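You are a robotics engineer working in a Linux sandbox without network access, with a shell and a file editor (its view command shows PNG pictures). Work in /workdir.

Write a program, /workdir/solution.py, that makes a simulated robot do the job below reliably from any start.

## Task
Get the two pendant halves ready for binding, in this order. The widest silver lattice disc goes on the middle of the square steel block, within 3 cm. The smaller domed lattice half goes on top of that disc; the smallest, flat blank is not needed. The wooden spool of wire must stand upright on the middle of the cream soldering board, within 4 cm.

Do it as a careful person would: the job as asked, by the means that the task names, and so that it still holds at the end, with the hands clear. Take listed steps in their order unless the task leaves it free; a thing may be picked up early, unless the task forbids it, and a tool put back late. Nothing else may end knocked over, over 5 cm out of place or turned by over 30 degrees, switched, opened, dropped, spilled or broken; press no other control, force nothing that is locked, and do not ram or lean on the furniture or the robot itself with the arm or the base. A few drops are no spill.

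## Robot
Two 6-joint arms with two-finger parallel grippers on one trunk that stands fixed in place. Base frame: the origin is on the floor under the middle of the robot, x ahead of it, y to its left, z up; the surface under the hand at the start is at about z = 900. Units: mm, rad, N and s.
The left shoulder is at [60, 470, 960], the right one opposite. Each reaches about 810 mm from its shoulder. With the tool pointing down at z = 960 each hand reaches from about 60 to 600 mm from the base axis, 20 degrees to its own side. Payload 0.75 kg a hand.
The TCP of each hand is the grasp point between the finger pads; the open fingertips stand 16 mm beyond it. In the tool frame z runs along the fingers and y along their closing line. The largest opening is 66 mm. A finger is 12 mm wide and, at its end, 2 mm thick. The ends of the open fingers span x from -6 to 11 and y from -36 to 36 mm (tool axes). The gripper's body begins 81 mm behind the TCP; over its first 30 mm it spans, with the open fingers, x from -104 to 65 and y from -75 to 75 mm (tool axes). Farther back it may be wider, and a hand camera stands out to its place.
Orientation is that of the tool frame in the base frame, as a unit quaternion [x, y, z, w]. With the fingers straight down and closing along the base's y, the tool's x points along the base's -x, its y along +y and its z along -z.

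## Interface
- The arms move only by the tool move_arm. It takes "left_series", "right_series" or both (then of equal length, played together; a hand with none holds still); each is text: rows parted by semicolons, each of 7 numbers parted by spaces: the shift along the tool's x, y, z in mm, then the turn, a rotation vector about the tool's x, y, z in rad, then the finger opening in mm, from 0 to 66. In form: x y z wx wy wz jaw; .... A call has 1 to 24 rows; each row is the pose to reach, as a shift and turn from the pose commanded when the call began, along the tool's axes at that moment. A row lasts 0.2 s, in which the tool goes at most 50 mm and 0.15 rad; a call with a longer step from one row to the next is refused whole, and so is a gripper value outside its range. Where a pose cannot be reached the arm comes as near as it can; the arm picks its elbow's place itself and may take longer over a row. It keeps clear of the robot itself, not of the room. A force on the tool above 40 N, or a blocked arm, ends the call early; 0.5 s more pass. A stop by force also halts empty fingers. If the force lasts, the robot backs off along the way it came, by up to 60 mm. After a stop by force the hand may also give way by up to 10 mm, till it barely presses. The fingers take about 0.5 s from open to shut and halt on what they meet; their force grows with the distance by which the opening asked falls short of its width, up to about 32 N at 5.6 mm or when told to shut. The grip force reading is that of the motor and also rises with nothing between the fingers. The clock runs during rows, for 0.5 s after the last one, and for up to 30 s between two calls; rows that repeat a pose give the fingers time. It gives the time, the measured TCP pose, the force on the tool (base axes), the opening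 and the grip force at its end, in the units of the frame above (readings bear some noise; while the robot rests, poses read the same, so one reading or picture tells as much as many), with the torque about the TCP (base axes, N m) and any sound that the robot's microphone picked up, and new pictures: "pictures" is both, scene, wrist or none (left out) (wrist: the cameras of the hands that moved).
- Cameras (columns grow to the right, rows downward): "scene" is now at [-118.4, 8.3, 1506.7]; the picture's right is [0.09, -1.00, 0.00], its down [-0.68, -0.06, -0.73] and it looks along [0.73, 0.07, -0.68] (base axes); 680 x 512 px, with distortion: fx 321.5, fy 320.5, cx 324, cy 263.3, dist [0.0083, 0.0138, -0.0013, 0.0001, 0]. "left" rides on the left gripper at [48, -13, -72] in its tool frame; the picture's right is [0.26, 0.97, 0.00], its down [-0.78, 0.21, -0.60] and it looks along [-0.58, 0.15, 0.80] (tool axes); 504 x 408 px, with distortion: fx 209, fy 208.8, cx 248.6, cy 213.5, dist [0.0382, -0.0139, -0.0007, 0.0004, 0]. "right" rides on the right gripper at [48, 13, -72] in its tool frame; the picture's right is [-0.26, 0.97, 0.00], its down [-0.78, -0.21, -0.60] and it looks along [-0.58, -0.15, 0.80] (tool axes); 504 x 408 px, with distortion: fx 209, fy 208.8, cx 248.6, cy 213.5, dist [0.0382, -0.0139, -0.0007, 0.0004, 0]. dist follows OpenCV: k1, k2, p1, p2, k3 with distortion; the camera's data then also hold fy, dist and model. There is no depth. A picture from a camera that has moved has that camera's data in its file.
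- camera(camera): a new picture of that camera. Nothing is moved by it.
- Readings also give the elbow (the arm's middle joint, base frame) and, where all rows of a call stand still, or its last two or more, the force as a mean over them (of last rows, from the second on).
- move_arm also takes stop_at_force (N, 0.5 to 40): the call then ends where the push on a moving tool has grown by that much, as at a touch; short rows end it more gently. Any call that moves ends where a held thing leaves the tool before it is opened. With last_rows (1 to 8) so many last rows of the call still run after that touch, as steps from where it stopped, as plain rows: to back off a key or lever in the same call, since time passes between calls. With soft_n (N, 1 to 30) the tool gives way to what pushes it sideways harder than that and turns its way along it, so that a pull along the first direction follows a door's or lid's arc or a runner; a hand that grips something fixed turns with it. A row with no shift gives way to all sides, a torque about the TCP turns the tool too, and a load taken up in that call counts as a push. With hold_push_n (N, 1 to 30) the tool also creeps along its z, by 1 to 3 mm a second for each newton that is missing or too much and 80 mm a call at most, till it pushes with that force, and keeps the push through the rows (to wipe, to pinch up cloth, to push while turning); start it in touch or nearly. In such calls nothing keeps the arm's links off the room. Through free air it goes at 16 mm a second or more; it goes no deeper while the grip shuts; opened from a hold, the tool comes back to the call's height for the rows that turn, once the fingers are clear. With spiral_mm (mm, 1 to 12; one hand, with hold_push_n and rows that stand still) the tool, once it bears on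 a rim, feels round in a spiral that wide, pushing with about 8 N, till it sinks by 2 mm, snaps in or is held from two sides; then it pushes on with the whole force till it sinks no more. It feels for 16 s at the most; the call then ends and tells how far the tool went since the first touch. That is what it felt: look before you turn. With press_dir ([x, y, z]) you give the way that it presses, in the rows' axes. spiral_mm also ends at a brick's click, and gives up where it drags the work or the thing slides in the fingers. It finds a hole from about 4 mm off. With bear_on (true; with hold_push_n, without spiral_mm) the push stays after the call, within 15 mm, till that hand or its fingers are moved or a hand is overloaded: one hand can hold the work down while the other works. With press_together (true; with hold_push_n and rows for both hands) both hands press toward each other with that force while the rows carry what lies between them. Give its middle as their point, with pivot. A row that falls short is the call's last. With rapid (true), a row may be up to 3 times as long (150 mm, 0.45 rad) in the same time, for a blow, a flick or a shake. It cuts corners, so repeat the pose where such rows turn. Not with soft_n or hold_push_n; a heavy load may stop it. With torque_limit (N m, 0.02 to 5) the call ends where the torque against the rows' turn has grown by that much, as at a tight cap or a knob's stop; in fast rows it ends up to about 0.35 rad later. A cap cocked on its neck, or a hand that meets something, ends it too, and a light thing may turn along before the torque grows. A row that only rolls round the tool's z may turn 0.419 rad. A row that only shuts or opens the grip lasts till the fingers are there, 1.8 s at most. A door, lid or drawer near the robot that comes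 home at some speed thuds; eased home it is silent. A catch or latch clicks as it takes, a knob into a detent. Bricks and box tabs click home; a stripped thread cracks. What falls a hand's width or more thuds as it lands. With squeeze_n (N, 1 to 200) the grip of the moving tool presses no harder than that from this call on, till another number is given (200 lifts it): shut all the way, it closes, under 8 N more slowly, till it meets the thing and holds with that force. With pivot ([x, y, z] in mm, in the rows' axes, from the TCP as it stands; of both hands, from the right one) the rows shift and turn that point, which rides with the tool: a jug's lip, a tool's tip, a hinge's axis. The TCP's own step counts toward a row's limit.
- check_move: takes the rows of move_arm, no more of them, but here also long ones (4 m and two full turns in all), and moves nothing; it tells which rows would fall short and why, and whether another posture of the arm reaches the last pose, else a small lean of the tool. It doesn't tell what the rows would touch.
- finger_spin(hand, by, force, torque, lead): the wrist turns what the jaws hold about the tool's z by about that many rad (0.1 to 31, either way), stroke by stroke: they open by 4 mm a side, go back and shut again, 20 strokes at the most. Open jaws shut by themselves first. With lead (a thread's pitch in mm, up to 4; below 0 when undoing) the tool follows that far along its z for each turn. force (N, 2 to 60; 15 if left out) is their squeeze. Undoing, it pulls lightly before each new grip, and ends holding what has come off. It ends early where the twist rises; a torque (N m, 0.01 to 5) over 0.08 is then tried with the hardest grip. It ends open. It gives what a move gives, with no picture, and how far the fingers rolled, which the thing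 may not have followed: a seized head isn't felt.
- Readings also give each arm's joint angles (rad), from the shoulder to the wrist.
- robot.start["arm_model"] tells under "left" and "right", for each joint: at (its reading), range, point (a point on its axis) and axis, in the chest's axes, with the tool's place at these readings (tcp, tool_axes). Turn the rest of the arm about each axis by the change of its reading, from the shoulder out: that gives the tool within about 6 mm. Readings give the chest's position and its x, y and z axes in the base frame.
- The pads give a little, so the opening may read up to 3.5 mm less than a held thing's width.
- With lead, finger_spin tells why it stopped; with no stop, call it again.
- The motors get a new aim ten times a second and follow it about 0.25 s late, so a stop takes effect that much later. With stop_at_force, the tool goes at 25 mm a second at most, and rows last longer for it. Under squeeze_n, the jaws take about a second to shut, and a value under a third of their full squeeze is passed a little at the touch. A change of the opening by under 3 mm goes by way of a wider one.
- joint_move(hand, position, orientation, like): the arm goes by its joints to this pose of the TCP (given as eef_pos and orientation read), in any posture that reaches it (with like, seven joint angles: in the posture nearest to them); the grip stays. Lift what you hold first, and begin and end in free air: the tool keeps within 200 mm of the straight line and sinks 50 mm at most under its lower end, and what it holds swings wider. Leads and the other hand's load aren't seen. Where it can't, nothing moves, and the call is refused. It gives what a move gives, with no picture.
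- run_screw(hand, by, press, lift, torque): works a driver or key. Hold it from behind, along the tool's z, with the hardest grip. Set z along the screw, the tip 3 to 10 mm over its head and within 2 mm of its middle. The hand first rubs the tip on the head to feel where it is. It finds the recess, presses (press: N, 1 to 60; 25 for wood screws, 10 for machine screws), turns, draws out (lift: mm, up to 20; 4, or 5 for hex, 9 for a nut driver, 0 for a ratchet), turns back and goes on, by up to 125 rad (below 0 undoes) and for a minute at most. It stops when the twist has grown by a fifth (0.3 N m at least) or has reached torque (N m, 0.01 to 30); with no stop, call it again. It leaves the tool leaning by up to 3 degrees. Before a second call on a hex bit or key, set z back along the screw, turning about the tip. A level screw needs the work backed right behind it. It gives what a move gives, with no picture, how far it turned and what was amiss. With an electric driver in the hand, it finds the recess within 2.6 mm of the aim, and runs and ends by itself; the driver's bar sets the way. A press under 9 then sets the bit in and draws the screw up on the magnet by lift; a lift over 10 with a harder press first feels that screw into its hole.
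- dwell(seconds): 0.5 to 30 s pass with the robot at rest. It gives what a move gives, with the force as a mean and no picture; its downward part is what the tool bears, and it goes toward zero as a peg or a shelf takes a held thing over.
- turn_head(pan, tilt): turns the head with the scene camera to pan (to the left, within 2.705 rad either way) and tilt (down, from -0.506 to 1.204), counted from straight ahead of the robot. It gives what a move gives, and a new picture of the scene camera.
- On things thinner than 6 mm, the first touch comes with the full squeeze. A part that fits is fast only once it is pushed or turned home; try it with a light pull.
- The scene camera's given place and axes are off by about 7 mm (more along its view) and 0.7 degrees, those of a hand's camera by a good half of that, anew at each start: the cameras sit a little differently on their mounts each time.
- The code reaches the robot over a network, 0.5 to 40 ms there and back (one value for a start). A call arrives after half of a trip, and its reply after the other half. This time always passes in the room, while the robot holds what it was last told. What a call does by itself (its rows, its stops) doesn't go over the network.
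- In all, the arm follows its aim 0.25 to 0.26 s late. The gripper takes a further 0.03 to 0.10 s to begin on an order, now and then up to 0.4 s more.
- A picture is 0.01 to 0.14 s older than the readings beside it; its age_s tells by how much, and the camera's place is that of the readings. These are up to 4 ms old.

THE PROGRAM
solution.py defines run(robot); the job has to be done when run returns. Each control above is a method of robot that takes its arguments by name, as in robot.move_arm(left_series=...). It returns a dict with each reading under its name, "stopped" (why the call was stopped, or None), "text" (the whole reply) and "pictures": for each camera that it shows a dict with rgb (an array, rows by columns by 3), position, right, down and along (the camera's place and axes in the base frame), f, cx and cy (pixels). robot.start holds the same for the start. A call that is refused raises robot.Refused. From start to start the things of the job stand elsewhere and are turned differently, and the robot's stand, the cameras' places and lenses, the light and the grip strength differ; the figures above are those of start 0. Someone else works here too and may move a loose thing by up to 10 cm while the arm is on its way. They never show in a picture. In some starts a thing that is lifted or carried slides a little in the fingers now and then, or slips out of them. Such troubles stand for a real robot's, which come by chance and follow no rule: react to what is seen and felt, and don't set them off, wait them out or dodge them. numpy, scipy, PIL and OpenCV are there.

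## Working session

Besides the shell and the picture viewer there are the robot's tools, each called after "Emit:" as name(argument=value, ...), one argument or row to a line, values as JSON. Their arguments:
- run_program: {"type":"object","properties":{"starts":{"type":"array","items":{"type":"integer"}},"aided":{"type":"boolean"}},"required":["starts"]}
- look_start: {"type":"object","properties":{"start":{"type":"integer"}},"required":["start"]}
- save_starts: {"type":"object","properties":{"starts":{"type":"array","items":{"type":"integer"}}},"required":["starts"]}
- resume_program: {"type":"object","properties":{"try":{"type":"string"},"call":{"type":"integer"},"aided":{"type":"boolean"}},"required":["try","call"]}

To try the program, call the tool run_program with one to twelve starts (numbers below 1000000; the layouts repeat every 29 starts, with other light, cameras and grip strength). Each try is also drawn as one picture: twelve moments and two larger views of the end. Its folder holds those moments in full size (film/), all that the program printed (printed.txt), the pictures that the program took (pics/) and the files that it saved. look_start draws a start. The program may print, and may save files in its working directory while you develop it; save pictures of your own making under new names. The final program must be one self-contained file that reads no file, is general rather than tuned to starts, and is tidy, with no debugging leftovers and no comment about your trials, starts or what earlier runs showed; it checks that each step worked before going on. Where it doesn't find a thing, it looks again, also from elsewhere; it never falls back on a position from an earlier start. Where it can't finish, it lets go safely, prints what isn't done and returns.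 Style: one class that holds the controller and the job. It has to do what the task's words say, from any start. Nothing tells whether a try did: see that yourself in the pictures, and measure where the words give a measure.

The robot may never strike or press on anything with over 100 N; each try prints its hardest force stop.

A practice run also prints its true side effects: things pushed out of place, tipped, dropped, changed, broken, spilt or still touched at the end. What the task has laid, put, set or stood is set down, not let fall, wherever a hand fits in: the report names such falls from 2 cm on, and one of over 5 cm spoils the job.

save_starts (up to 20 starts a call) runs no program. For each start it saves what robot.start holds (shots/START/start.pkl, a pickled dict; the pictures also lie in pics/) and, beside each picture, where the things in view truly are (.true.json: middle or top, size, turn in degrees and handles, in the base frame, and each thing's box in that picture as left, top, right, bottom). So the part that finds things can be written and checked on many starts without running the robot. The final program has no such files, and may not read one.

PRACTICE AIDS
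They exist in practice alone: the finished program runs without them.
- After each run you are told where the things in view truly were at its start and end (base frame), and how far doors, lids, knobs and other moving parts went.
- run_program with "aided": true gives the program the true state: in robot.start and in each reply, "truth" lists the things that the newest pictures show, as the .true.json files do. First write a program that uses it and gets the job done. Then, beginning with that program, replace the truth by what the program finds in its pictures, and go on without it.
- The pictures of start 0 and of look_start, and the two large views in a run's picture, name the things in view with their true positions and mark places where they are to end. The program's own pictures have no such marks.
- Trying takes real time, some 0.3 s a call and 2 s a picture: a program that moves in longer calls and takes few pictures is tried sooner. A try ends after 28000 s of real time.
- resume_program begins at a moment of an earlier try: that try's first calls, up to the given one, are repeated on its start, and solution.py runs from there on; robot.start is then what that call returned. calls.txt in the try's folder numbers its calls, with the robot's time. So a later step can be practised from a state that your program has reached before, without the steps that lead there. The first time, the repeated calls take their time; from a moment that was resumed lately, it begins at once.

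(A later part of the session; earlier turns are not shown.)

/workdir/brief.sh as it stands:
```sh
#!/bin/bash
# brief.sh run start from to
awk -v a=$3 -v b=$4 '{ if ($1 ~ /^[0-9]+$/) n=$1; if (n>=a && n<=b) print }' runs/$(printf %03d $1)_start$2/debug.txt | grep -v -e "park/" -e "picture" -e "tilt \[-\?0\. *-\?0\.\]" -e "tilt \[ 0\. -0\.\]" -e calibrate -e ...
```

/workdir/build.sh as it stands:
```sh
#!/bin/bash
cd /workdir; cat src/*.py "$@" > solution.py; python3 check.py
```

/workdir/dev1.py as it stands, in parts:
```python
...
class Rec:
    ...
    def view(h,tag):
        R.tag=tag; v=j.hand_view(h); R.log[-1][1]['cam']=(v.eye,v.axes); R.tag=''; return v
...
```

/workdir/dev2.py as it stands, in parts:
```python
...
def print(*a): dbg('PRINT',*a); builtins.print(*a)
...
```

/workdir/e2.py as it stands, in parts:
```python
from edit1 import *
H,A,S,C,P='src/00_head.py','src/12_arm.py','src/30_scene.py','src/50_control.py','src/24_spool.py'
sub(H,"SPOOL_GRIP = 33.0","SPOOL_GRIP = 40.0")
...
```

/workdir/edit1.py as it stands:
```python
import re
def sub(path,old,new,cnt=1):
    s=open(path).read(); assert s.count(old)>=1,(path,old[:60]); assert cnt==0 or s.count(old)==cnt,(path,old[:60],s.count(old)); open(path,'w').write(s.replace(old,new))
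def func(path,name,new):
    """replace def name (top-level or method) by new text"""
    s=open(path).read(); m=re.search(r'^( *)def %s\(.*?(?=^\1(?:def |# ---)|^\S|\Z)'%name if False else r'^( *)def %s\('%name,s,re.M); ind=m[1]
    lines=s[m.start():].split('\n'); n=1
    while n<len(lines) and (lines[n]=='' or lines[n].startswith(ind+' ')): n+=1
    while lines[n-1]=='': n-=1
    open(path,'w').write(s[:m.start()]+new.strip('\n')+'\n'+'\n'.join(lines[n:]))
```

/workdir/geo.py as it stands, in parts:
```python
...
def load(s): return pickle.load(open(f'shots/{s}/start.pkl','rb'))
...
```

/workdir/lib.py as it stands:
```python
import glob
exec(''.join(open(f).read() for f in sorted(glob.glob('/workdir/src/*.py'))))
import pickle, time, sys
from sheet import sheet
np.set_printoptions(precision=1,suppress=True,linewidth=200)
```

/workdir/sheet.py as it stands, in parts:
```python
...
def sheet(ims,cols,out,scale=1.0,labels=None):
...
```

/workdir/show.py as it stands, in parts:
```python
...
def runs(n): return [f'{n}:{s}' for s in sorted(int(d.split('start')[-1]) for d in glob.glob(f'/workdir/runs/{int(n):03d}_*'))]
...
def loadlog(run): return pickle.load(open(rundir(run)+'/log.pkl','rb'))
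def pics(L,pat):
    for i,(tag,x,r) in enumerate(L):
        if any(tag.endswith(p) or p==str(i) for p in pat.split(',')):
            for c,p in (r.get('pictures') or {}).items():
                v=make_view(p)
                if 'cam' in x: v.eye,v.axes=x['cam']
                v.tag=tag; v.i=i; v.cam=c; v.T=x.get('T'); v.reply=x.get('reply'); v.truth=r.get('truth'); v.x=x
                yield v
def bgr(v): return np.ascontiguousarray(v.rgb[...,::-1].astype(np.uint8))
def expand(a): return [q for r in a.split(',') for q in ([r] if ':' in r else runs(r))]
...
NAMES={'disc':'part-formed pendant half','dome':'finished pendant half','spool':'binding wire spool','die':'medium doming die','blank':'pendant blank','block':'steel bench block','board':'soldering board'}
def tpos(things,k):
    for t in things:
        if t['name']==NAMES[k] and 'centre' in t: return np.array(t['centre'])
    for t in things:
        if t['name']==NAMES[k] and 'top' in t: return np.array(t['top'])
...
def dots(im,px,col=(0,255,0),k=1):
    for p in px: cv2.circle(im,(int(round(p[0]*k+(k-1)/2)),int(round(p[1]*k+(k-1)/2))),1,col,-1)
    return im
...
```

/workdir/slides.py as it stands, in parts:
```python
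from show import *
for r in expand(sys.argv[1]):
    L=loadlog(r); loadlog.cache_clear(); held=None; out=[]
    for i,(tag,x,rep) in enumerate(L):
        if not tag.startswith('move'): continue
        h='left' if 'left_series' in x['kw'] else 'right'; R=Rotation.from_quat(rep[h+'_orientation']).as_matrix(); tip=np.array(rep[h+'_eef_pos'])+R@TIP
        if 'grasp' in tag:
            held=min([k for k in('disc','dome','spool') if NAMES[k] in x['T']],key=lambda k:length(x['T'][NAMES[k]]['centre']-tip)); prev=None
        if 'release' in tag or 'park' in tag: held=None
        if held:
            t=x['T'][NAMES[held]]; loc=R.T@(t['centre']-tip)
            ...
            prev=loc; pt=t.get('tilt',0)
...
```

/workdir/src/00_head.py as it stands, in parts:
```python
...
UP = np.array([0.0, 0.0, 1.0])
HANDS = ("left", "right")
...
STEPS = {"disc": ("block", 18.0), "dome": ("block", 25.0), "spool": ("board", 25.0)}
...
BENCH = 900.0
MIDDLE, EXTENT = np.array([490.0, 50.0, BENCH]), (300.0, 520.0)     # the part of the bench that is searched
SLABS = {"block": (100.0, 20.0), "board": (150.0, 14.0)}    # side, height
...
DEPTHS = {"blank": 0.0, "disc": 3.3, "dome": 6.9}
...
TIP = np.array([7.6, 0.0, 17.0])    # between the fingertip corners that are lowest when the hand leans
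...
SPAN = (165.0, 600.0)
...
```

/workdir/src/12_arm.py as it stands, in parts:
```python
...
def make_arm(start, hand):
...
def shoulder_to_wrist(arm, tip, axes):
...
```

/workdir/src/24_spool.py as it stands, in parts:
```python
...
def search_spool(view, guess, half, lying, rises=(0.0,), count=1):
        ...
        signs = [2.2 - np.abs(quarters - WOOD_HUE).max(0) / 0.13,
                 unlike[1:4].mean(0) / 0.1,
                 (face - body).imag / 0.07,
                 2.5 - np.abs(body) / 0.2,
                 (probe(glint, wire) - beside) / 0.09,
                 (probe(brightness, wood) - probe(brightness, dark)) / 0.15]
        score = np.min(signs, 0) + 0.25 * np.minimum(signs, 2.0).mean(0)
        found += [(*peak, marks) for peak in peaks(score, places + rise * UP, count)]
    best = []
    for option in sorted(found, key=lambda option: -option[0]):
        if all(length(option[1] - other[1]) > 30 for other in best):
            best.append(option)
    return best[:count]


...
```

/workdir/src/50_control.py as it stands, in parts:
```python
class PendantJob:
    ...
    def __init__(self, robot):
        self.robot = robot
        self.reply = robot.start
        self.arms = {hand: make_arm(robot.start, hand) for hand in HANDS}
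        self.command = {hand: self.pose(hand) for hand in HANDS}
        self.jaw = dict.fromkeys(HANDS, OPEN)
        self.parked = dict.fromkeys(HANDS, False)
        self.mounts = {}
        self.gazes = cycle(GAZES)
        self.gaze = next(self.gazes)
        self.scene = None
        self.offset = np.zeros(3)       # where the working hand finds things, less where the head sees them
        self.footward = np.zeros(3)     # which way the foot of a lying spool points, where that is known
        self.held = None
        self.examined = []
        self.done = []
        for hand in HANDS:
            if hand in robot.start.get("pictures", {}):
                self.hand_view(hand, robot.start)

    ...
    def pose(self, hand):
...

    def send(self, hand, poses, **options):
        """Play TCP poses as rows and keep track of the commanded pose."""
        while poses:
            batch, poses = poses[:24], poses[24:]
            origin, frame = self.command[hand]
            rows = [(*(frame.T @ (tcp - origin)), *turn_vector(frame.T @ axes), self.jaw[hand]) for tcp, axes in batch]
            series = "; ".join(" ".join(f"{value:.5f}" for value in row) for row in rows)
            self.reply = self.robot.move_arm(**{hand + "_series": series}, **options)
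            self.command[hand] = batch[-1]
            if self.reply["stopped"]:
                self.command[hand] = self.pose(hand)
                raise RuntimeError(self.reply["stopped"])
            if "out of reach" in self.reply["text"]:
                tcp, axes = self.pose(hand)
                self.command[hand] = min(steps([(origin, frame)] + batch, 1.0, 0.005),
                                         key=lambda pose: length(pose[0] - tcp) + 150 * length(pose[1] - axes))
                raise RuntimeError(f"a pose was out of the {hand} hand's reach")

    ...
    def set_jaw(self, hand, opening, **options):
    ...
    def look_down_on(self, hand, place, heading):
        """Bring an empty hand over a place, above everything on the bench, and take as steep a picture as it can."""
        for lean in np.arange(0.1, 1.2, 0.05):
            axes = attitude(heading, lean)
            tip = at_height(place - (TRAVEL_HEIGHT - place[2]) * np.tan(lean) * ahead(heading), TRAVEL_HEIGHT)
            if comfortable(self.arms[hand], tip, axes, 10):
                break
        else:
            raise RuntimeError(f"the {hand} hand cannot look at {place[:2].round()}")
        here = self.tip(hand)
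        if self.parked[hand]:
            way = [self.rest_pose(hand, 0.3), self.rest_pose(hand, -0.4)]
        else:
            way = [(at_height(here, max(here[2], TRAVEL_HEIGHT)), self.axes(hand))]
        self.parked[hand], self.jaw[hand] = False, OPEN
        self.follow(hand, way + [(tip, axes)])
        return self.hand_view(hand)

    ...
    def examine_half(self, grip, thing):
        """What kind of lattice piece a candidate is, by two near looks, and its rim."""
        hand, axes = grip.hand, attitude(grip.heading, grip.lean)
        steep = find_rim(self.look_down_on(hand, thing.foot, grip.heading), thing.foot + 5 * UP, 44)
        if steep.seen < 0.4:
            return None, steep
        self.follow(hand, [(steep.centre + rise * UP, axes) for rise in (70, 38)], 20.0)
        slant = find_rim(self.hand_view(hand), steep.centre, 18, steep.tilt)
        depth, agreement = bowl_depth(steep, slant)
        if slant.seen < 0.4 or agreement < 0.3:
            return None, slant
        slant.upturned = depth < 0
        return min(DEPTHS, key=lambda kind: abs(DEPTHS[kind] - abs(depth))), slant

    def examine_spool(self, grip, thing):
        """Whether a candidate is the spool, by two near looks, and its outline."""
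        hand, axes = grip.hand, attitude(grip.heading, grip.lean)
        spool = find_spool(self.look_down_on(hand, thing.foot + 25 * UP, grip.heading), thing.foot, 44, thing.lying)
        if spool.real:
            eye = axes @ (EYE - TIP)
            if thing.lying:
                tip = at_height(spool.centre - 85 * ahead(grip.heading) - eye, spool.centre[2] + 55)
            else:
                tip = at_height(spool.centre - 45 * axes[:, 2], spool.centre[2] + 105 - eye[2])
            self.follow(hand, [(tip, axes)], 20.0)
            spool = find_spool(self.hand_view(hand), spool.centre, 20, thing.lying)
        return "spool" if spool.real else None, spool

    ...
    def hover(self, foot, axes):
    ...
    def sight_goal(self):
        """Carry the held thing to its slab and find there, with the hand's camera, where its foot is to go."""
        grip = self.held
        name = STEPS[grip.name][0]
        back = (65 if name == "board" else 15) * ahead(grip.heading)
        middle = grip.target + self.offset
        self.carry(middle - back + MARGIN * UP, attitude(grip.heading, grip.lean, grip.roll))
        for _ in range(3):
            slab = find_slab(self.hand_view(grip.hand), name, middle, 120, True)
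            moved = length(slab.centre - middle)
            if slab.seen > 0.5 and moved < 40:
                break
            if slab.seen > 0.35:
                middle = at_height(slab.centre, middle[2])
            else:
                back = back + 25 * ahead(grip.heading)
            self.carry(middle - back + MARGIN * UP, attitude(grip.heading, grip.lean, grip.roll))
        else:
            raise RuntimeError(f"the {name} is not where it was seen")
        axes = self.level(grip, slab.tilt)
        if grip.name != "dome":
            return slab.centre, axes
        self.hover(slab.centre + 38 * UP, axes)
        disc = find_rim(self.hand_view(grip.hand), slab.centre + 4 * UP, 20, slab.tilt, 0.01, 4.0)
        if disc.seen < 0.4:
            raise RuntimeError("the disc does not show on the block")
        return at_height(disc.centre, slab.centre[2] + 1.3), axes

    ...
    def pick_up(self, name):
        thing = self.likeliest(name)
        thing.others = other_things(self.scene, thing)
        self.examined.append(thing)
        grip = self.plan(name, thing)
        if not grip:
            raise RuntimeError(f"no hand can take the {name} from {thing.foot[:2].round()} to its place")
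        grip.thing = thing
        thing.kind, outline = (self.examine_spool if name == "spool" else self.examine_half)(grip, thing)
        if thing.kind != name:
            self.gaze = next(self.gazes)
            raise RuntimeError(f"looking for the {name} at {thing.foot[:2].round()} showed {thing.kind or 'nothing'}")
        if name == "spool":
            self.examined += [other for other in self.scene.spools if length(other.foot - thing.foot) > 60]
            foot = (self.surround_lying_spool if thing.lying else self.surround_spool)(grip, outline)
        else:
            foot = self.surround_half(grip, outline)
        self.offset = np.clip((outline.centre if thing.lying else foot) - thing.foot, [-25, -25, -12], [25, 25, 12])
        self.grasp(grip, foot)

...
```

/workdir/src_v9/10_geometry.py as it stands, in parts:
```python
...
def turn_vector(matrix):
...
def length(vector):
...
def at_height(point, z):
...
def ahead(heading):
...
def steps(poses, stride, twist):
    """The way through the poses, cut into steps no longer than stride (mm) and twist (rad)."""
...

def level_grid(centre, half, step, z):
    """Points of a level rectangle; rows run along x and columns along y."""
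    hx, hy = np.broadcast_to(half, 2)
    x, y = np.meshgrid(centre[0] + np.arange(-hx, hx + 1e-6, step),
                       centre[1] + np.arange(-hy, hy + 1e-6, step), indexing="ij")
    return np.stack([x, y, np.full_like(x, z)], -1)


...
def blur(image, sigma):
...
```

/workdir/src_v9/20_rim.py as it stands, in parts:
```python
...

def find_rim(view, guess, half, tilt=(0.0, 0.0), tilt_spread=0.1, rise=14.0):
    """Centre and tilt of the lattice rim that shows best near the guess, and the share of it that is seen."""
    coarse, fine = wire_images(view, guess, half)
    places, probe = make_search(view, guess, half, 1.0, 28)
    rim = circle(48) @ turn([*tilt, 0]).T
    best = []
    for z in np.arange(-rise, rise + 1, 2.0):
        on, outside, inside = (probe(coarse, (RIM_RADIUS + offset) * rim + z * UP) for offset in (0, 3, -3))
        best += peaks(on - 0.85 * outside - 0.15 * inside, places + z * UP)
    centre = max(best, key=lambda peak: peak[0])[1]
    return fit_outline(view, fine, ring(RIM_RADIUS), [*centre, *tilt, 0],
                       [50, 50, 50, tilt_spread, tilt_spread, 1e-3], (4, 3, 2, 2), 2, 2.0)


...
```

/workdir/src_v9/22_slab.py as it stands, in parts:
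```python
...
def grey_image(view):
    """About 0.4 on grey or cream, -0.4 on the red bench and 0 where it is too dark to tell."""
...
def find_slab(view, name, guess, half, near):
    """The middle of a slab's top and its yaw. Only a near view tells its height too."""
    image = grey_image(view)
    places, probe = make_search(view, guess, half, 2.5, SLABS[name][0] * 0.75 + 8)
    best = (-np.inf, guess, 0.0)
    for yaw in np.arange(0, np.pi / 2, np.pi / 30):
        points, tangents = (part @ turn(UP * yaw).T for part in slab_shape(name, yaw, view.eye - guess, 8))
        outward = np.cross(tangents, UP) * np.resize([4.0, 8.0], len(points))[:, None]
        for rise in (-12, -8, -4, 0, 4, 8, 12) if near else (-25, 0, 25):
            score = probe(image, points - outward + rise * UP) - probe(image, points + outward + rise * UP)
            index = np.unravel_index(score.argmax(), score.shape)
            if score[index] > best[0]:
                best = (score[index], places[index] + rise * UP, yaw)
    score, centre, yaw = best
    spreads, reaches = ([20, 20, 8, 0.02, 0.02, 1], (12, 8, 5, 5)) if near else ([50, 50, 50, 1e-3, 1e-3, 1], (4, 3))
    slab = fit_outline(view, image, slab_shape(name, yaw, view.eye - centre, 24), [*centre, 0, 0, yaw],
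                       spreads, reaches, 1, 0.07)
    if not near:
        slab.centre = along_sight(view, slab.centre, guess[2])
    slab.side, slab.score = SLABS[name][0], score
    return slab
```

```bash
cd /workdir && cat > t25.py <<'E'
from show import *
ims=[];lab=[]
for r,n in (('11:15',3),('11:20',1),('11:14',1),('11:10',1)):
    V=[v for v in pics(loadlog(r),'sight_goal') if v.reply[v.cam+'_finger_gap']<35][:n]
    for v in V:
        p=np.array(v.T['soldering board']['centre'])+7*UP
        s=find_slab(v,'board',p,120,True); print(r,v.i,v.cam,p,s.centre,'%.2f %.2f'%(s.seen,s.score),v.eye-p)
        ims.append(dots(bgr(v),s.pixels)); lab.append(f'{r} {v.i}')
sheet(ims,3,'v/a.png',0.7,labels=lab)
E
python3 t25.py; python3 slides.py 11; python3 summ.py 11 | sed 's/depth.*top/top/' | cut -c1-150
```

```text
11:15 90 left [345. -55. 914.] [ 294.6 -157.2  892.3] 0.47 0.18 [-78.6 117.1  95.8]
11:15 92 left [345. -55. 914.] [ 254.3 -111.4  910.4] 0.27 0.17 [-92.  139.1  96.3]
11:15 94 left [345. -55. 914.] [338.5 -69.3 923.9] 0.50 0.16 [-135.7  155.6   96.9]
11:20 87 left [441.  12. 914.] [438.1  14.4 922.2] 0.38 0.27 [-91.6 101.2 105.3]
11:14 98 left [364. -38. 914.] [357.8 -48.6 907. ] 0.35 0.23 [-55.9 143.3  67.6]
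11:10 103 left [ 361. -136.  914.] [ 367.2 -140.8  911.4] 0.72 0.34 [-97.4 139.2  83.2]
11:11
  27 disc sight_goal/carry d[-30   6 -29] z902 tilt0 gap4.2
11:23
  96 spool sight_goal/carry d[-12   5  -5] z961 tilt3 gap31.8
11:10 123 F 32 confirm/look_down_on/follow@86 rim 0.51 slab 0.69 spool 0.76 top 960
11:11 143 F 26 confirm/look_down_on/follow@100 rim 0.06 slab 0.75 spool 0.81 top 964
11:13 109 F 30 confirm/look_down_on/follow@37 rim 0.5 slab 0.74 spool 0.77 top 964
11:14 126 F 32 surround_spool/reach/follow@92 rim 0.49 slab 0.44 spool 0.59 top 961
11:15 518 F 34 examine_spool/look_down_on/follow@333 rim 0.51 slab 0.15 spool 0.67 top 1004
11:16 122 F 28 surround_spool/reach/follow@91 rim 0.01 slab 0.71 spool 0.69 top 962
11:18 104 F 31 examine_spool/look_down_on/follow@73 rim 0.45 slab 0.68 spool 0.7 top 956
11:19 115 F 30 examine_spool/look_down_on/follow@84 rim 0.22 slab 0.66 spool 0.78 top 958
11:20 151 F 30 examine_spool/look_down_on/follow@76 rim 0.5 slab 0.32 spool 0.57 top 966
11:21 135 F 30 confirm/look_down_on/follow@92 rim 0.03 slab 0.51 spool 0.8 top 957
11:22 150 F 39 hover/reach/follow@94 rim 0.06 slab 0.75 spool 0.8 top 967
11:23 119 F 36 confirm/look_down_on/follow@45 rim 0.0 slab 0.69 spool 0.7 top 955
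```

View /workdir/v/a.png

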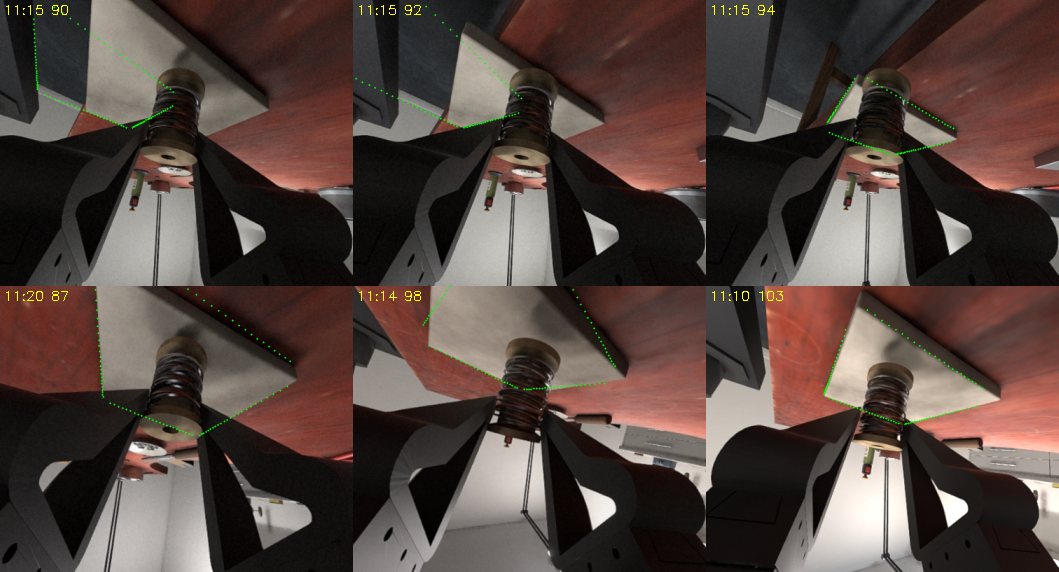

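```bash
cd /workdir && cat > t26.py <<'E'
from show import *
import os
from multiprocessing import Pool
if not os.path.exists('slabviews.pkl'):
    V=[]
    for r in runs(9)+runs(10)+runs(11):
        n=0
        for v in pics(loadlog(r),'sight_goal,confirm/look_down_on,survey'):
            if v.cam=='scene':
                if v.i<6: V+=[SimpleNamespace(rgb=v.rgb.astype(np.uint8),lens=v.lens,dist=v.dist,axes=v.axes,eye=v.eye,name=f'{r}.{v.i}',kind='head',slab=k,p=at_height(tpos(v.truth,k),BENCH+SLABS[k][1])) for k in SLABS]
                continue
            tip=np.array(v.reply[v.cam+'_eef_pos']); P={k:at_height(v.T[NAMES[k]]['centre'],BENCH+SLABS[k][1]) for k in SLABS}
            k=min(P,key=lambda k:length(P[k]-tip)); kind='sight' if 'sight' in v.tag else 'confirm'
            if kind=='sight' and k=='board':
                n+=1
                if n>3: continue
            V.append(SimpleNamespace(rgb=v.rgb.astype(np.uint8),lens=v.lens,dist=v.dist,axes=v.axes,eye=v.eye,name=f'{r}.{v.i}',kind=kind,slab=k,p=P[k]))
        loadlog.cache_clear()
    pickle.dump(V,open('slabviews.pkl','wb'))
V=[v for v in pickle.load(open('slabviews.pkl','rb')) if v.slab in sys.argv[1]]
def f(i):
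    v=V[i]; v.rgb=v.rgb.astype(np.float32)
    s=find_slab(v,v.slab,at_height(MIDDLE,v.p[2]),EXTENT,False) if v.kind=='head' else find_slab(v,v.slab,v.p,120 if v.kind=='sight' else 40,True)
    return round(s.seen,2),round(length((s.centre-v.p)[:2])),round(s.centre[2]-v.p[2]),v.name
cv2.setNumThreads(0)
with Pool(os.cpu_count()) as p: Rr=p.map(f,range(len(V)))
for k in SLABS:
    for kind in('head','sight','confirm'):
        X=[r for r,v in zip(Rr,V) if v.slab==k and v.kind==kind]
        if X: print(k,kind,len(X),'seen',sorted(X)[:3],'err',sorted(X,key=lambda r:-r[1])[:3],'z',min(r[2] for r in X),max(r[2] for r in X))
E
nproc; python3 t26.py block,board; cat > e3.py <<'E'
from edit1 import *
B='src/22_slab.py'
sub(B,"    image = grey_image(view)\n","""    image = grey_image(view)
    if name == "board":     # it may overhang the grey floor, from which only its brightness tells it
        image = (image + np.log(np.maximum(blur(view.rgb[..., 1], 0.6), 45) + 15)) / 2
""")
E
python3 e3.py; python3 t26.py board
```

```text
2
block head 30 seen [(0.96, 7, 0, '9:6.3'), (1.0, 1, 0, '11:19.3'), (1.0, 1, 0, '11:20.3')] err [(1.0, 34, 0, '10:10.3'), (1.0, 34, 0, '11:10.3'), (1.0, 26, 0, '9:12.3')] z 0 0
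block sight 72 seen [(0.42, 29, 1, '11:14.20'), (0.53, 13, -2, '9:8.54'), (0.54, 6, 2, '11:23.67')] err [(0.42, 29, 1, '11:14.20'), (0.53, 13, -2, '9:8.54'), (0.7, 8, 4, '9:1.58')] z -5 8
block confirm 46 seen [(0.82, 15, 4, '11:20.72'), (0.86, 4, 1, '11:21.93'), (0.89, 4, 1, '11:21.54')] err [(0.82, 15, 4, '11:20.72'), (0.9, 14, 5, '11:20.36'), (1.0, 12, 3, '9:1.38')] z -3 5
board head 30 seen [(0.94, 6, 0, '9:9.3'), (0.98, 0, 0, '9:7.3'), (0.98, 14, 0, '9:3.4')] err [(1.0, 25, 0, '9:12.3'), (1.0, 14, 0, '9:2.3'), (0.98, 14, 0, '9:3.4')] z 0 0
board sight 36 seen [(0.27, 107, -4, '11:15.92'), (0.35, 12, -7, '11:14.98'), (0.38, 4, 8, '11:20.87')] err [(0.47, 114, -22, '11:15.90'), (0.27, 107, -4, '11:15.92'), (0.84, 29, -2, '11:23.98')] z -22 10
board confirm 27 seen [(0.64, 18, 6, '11:20.147'), (0.67, 10, 2, '10:10.194'), (0.68, 10, 1, '11:18.101')] err [(0.64, 18, 6, '11:20.147'), (0.69, 16, -2, '10:8.155'), (0.68, 15, -1, '9:8.93')] z -4 6
board head 30 seen [(0.01, 666, 0, '11:16.3'), (0.05, 647, 0, '9:7.3'), (0.06, 688, 0, '11:23.3')] err [(0.06, 688, 0, '11:23.3'), (0.01, 666, 0, '11:16.3'), (0.05, 647, 0, '9:7.3')] z 0 0
board sight 36 seen [(0.02, 98, -14, '10:13.71'), (0.06, 100, 23, '9:4.77'), (0.06, 104, 3, '11:23.98')] err [(0.22, 149, -14, '10:11.137'), (0.11, 136, 1, '9:17.87'), (0.33, 122, -12, '11:15.92')] z -23 23
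board confirm 27 seen [(0.05, 5, -4, '11:23.116'), (0.05, 6, 3, '11:19.112'), (0.06, 14, -4, '11:14.122')] err [(0.09, 29, -1, '11:13.106'), (0.1, 25, 3, '11:10.119'), (0.1, 24, -12, '11:20.147')] z -12 12
```

```bash
cd /workdir && cat > e3.py <<'E'
from edit1 import *
B='src/22_slab.py'
sub(B,"""        image = (image + np.log(np.maximum(blur(view.rgb[..., 1], 0.6), 45) + 15)) / 2
""","""        green = blur(view.rgb[..., 1], 0.6) + 15
        bench = np.median(green[image <= np.percentile(image, 10)])
        image = (image + np.clip(np.log(green / (1.4 * bench)), -0.4, 0.5)) / 2
""")
E
python3 e3.py; python3 t26.py board; sed -i 's|image = (image + np.clip(np.log(green / (1.4 \* bench)), -0.4, 0.5)) / 2|image = np.minimum(image, np.maximum(np.log(green / (1.25 * bench)), -0.3))|' src/22_slab.py;  python3 t26.py board
```

```text
board head 30 seen [(0.75, 10, 0, '11:22.4'), (0.76, 3, 0, '9:22.4'), (0.76, 15, 0, '11:13.3')] err [(1.0, 24, 0, '9:12.3'), (0.97, 15, 0, '10:10.3'), (0.8, 15, 0, '10:13.3')] z 0 0
board sight 36 seen [(0.3, 13, -7, '11:14.98'), (0.42, 2, 6, '9:5.101'), (0.42, 13, -9, '10:8.99')] err [(0.83, 29, -4, '11:23.98'), (0.46, 27, 15, '11:15.94'), (0.55, 23, 10, '11:15.92')] z -11 15
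board confirm 27 seen [(0.66, 18, 6, '11:20.147'), (0.68, 10, 1, '11:18.101'), (0.69, 7, 0, '11:21.131')] err [(0.66, 18, 6, '11:20.147'), (0.72, 16, -4, '10:8.155'), (0.71, 15, -2, '9:8.93')] z -5 6
board head 30 seen [(0.74, 10, 0, '11:23.3'), (0.75, 15, 0, '11:13.3'), (0.76, 2, 0, '11:22.4')] err [(1.0, 25, 0, '9:12.3'), (0.76, 15, 0, '10:13.3'), (0.75, 15, 0, '11:13.3')] z 0 0
board sight 36 seen [(0.41, 14, -10, '10:8.99'), (0.46, 13, -6, '10:14.37'), (0.47, 6, 1, '10:10.178')] err [(0.84, 36, -5, '11:23.98'), (0.47, 27, 15, '11:15.94'), (0.57, 23, -6, '11:14.98')] z -10 15
board confirm 27 seen [(0.65, 18, 6, '11:20.147'), (0.68, 10, 1, '11:18.101'), (0.68, 10, 2, '10:10.194')] err [(0.65, 18, 6, '11:20.147'), (0.73, 16, -4, '10:8.155'), (0.69, 15, -2, '9:8.93')] z -5 6
```

```bash
cd /workdir && sed -i 's|if name == "board":     # it may|if near and name == "board":    # it may|' src/22_slab.py && cat > t27.py <<'E'
from show import *
ims=[];lab=[]
for v in pickle.load(open('slabviews.pkl','rb')):
    if v.name in sys.argv[1].split(','):
        v.rgb=v.rgb.astype(np.float32); s=find_slab(v,v.slab,v.p,120,True)
        ims.append(dots(bgr(v),s.pixels)[:280]); lab.append(f'{v.name} {s.seen:.2f}')
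sheet(ims,3,'v/a.png',0.7,labels=lab)
E
python3 t27.py 11:14.20,9:8.54,11:23.67,11:23.98,11:14.98,11:15.90
```

```text
(no output)
```

View /workdir/v/a.png

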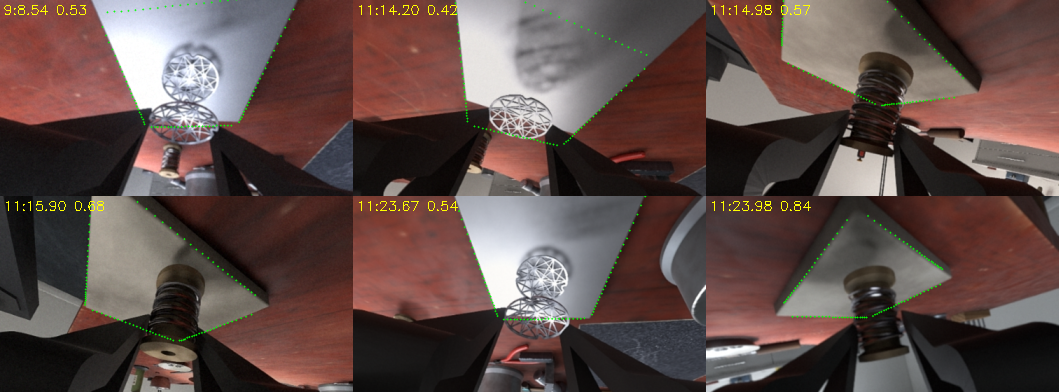

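```bash
cd /workdir && cat > e4.py <<'E'
from edit1 import *
H,A,S,C,P,B,M='src/00_head.py','src/12_arm.py','src/30_scene.py','src/50_control.py','src/24_spool.py','src/22_slab.py','src/20_rim.py'
sub(B,"image = np.minimum(image, np.maximum(np.log(green / (1.25 * bench)), -0.3))","image = (image + np.clip(np.log(green / (1.4 * bench)), -0.4, 0.5)) / 2")
sub(C,'back = (65 if name == "board" else 15) * ahead(grip.heading)','back = (80 if name == "board" else 32) * ahead(grip.heading)')
sub(C,"slab.seen > 0.5 and moved < 40","slab.seen > 0.45 and moved < 45")
sub(M,"def find_rim(view, guess, half, tilt=(0.0, 0.0), tilt_spread=0.1, rise=14.0):","def find_rim(view, guess, half, tilt=(0.0, 0.0), tilt_spread=0.1, rise=14.0, but=()):")
sub(M,"    best = []\n","    barred = sum(np.linalg.norm((places - place)[..., :2], axis=-1) < 15 for place in but)\n    best = []\n")
sub(M,"0.15 * inside,","0.15 * inside - barred,")
sub(C,"""        steep = find_rim(self.look_down_on(hand, thing.foot, grip.heading), thing.foot + 5 * UP, 44)
""","""        view = self.look_down_on(hand, thing.foot, grip.heading)
        steep = find_rim(view, thing.foot + 5 * UP, 50, but=self.other_rims)
""")
sub(C,"""        return min(DEPTHS, key=lambda kind: abs(DEPTHS[kind] - abs(depth))), slant
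""","""        kind = min(DEPTHS, key=lambda name: abs(DEPTHS[name] - abs(depth)))
        self.other_rims = [steep.centre] if kind != grip.name else []
        return kind, slant
""")
sub(C,"""but=self.other_rims)
""","""but=self.other_rims)
        self.other_rims = []
""")
sub(C,"""        self.other_rims = [steep.centre] if kind != grip.name else []
""","""        if kind != grip.name:
            self.other_rims = [steep.centre]
""")
sub(C,"        self.examined = []\n","        self.examined = []\n        self.other_rims = []            # a piece just found to be another one, which the next look passes over\n")
sub(C,"thing.foot, 44, thing.lying","thing.foot, 54, thing.lying")
sub(C,"[-25, -25, -12], [25, 25, 12]","[-35, -35, -12], [35, 35, 12]")
E
python3 e4.py; bash build.sh dev2.py; cat > t28.py <<'E'
from show import *
for r in expand(sys.argv[1]):
    L=loadlog(r); st=L[0][2]; arms={h:make_arm(st,h) for h in HANDS}; loadlog.cache_clear(); best={}
    for i,(tag,x,rep) in enumerate(L):
        if tag.startswith('move'):
            h='left' if 'left_series' in x['kw'] else 'right'; R=Rotation.from_quat(rep[h+'_orientation']).as_matrix()
            tip=np.array(rep[h+'_eef_pos'])+R@TIP; k=tag.split(':')[1].split('/')[0][-9:]+('S' if 25<rep[h+'_finger_gap']<35 else '')
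            best[k]=max(best.get(k,(0,)),(round(length(shoulder_to_wrist(arms[h],tip,R))),round(float(np.arccos(-R[2,2])),2)))
    print(r,{k:v for k,v in best.items() if v[0]>588})
E
python3 t28.py 11
```

```text
unused ['NAMES'] long []
missing attrs [] unused methods []
11:10 {}
11:11 {}
11:13 {}
11:14 {}
11:15 {'ine_spool': (590, 0.44)}
11:16 {}
11:18 {}
11:19 {}
11:20 {}
11:21 {}
11:22 {}
11:23 {'confirm': (589, 0.2)}
```

```bash
cd /workdir && ./brief.sh 11 22 92 96 | grep -v "T "; sed -i 's/if comfortable(self.arms\[hand\], tip, axes, 10):/if comfortable(self.arms[hand], tip, axes, 32 - 20 * lean):/' src/50_control.py; cat > hook_drop.py <<'E'
def hook(j,R):
    STEPS.pop('spool',None)
    T=R.T['steel bench block']['centre']
    mode={0:0}.get(-1) or int(T[0]+T[1])%6
    who,back=[('dome',32),('dome',52),('dome',18),('disc',52),('dome',26),('disc',46)][mode]
    down=j.set_down
    def dropped(goal,axes):
        g=j.held
        if g.name!=who: return down(goal,axes)
        j.set_down=down; print('mode',who,back)
        j.hover(goal-back*ahead(g.heading)+22*UP,axes); j.set_jaw(g.hand,56.0); j.held=None
        raise RuntimeError('dropped')
    j.set_down=dropped
    globals()['ROUNDS']=8
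E
bash build.sh dev2.py hook_drop.py; python3 - <<'E'
import json
for s in range(29):
    T=[t for t in json.load(open(f'/workdir/shots/{s}/pics/000_scene.true.json'))['things'] if t['name']=='steel bench block' and 'centre' in t][0]['centre']
    print(s,int(T[0]+T[1])%6,end='; ')
E
```

```text
 92 hover/reach l [603 137 950] F [-28, 15, -7] 39.2
 93 hover/reach l [605 136 958. ] F [-0, 0, -8] 39.2
 94 hover/reach l [605 136 957. ] F [32, -20, 5] 39.2
 * find_rim [604 134 925] tilt [-2 0] seen 0.61 score 0.00
 96 hover/reach l [603 133 947] F [31, -18, 4] 39.2
unused ['NAMES', 'hook'] long []
missing attrs [] unused methods []
0 5; 1 3; 2 1; 3 1; 4 4; 5 4; Traceback (most recent call last):
  File "<stdin>", line 3, in <module>
IndexError: list index out of range
```

```bash
cd /workdir && cat > e5.py <<'E'
from edit1 import *
C='src/50_control.py'
func(C,'send','''
    def send(self, hand, poses, resume=True, **options):
        """Play TCP poses as rows and keep track of the commanded pose.

        On a stretched arm the joints' friction alone can trip the force limit, so such a move is resumed once.
        """
        while poses:
            batch, poses = poses[:24], poses[24:]
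            origin, frame = self.command[hand]
            rows = [(*(frame.T @ (tcp - origin)), *turn_vector(frame.T @ axes), self.jaw[hand]) for tcp, axes in batch]
            series = "; ".join(" ".join(f"{value:.5f}" for value in row) for row in rows)
            self.reply = self.robot.move_arm(**{hand + "_series": series}, **options)
            here, stop = self.pose(hand), self.reply["stopped"]
            self.command[hand] = here if stop else batch[-1]
            if stop:
                span = length(shoulder_to_wrist(self.arms[hand], self.tip(hand), here[1]))
                if not (resume and "force" in stop and span > SPAN[1] - 40):
                    raise RuntimeError(stop)
                resume, poses = False, steps([here] + batch[nearest(batch, here):] + poses, 10.0, 0.1)
            elif "out of reach" in self.reply["text"]:
                way = steps([(origin, frame)] + batch, 1.0, 0.005)
                self.command[hand] = way[nearest(way, here)]
                raise RuntimeError(f"a pose was out of the {hand} hand's reach")
''')
sub(C,"def send(self, hand, poses, resume=True, **options):","def send(self, hand, poses, **options):")
sub(C,'''        """
        while poses:''','''        """
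        resume = True
        while poses:''')
sub('src/10_geometry.py',"def level_grid(",'''def nearest(poses, pose):
    return int(np.argmin([length(place - pose[0]) + 150 * length(axes - pose[1]) for place, axes in poses]))


def level_grid(''')
E
python3 e5.py; sed -i "s/T=R.T\['steel bench block'\]\['centre'\]/T=[t['top'] for t in R.start['truth'] if t['name']=='steel bench block' and 'top' in t][0]/; s/{0:0}.get(-1) or //" hook_drop.py; bash build.sh dev2.py hook_drop.py; python3 - <<'E'
import json
for s in range(29):
    T=[t for t in json.load(open(f'/workdir/shots/{s}/pics/000_scene.true.json'))['things'] if t['name']=='steel bench block' and 'top' in t][0]['top']
    print(s,int(T[0]+T[1])%6,end='; ')
E
```

```text
unused ['NAMES', 'hook'] long []
missing attrs [] unused methods []
0 5; 1 3; 2 1; 3 1; 4 4; 5 4; 6 1; 7 4; 8 1; 9 2; 10 2; 11 5; 12 3; 13 0; 14 4; 15 0; 16 1; 17 2; 18 5; 19 3; 20 1; 21 1; 22 5; 23 5; 24 2; 25 5; 26 1; 27 1; 28 1; 
```

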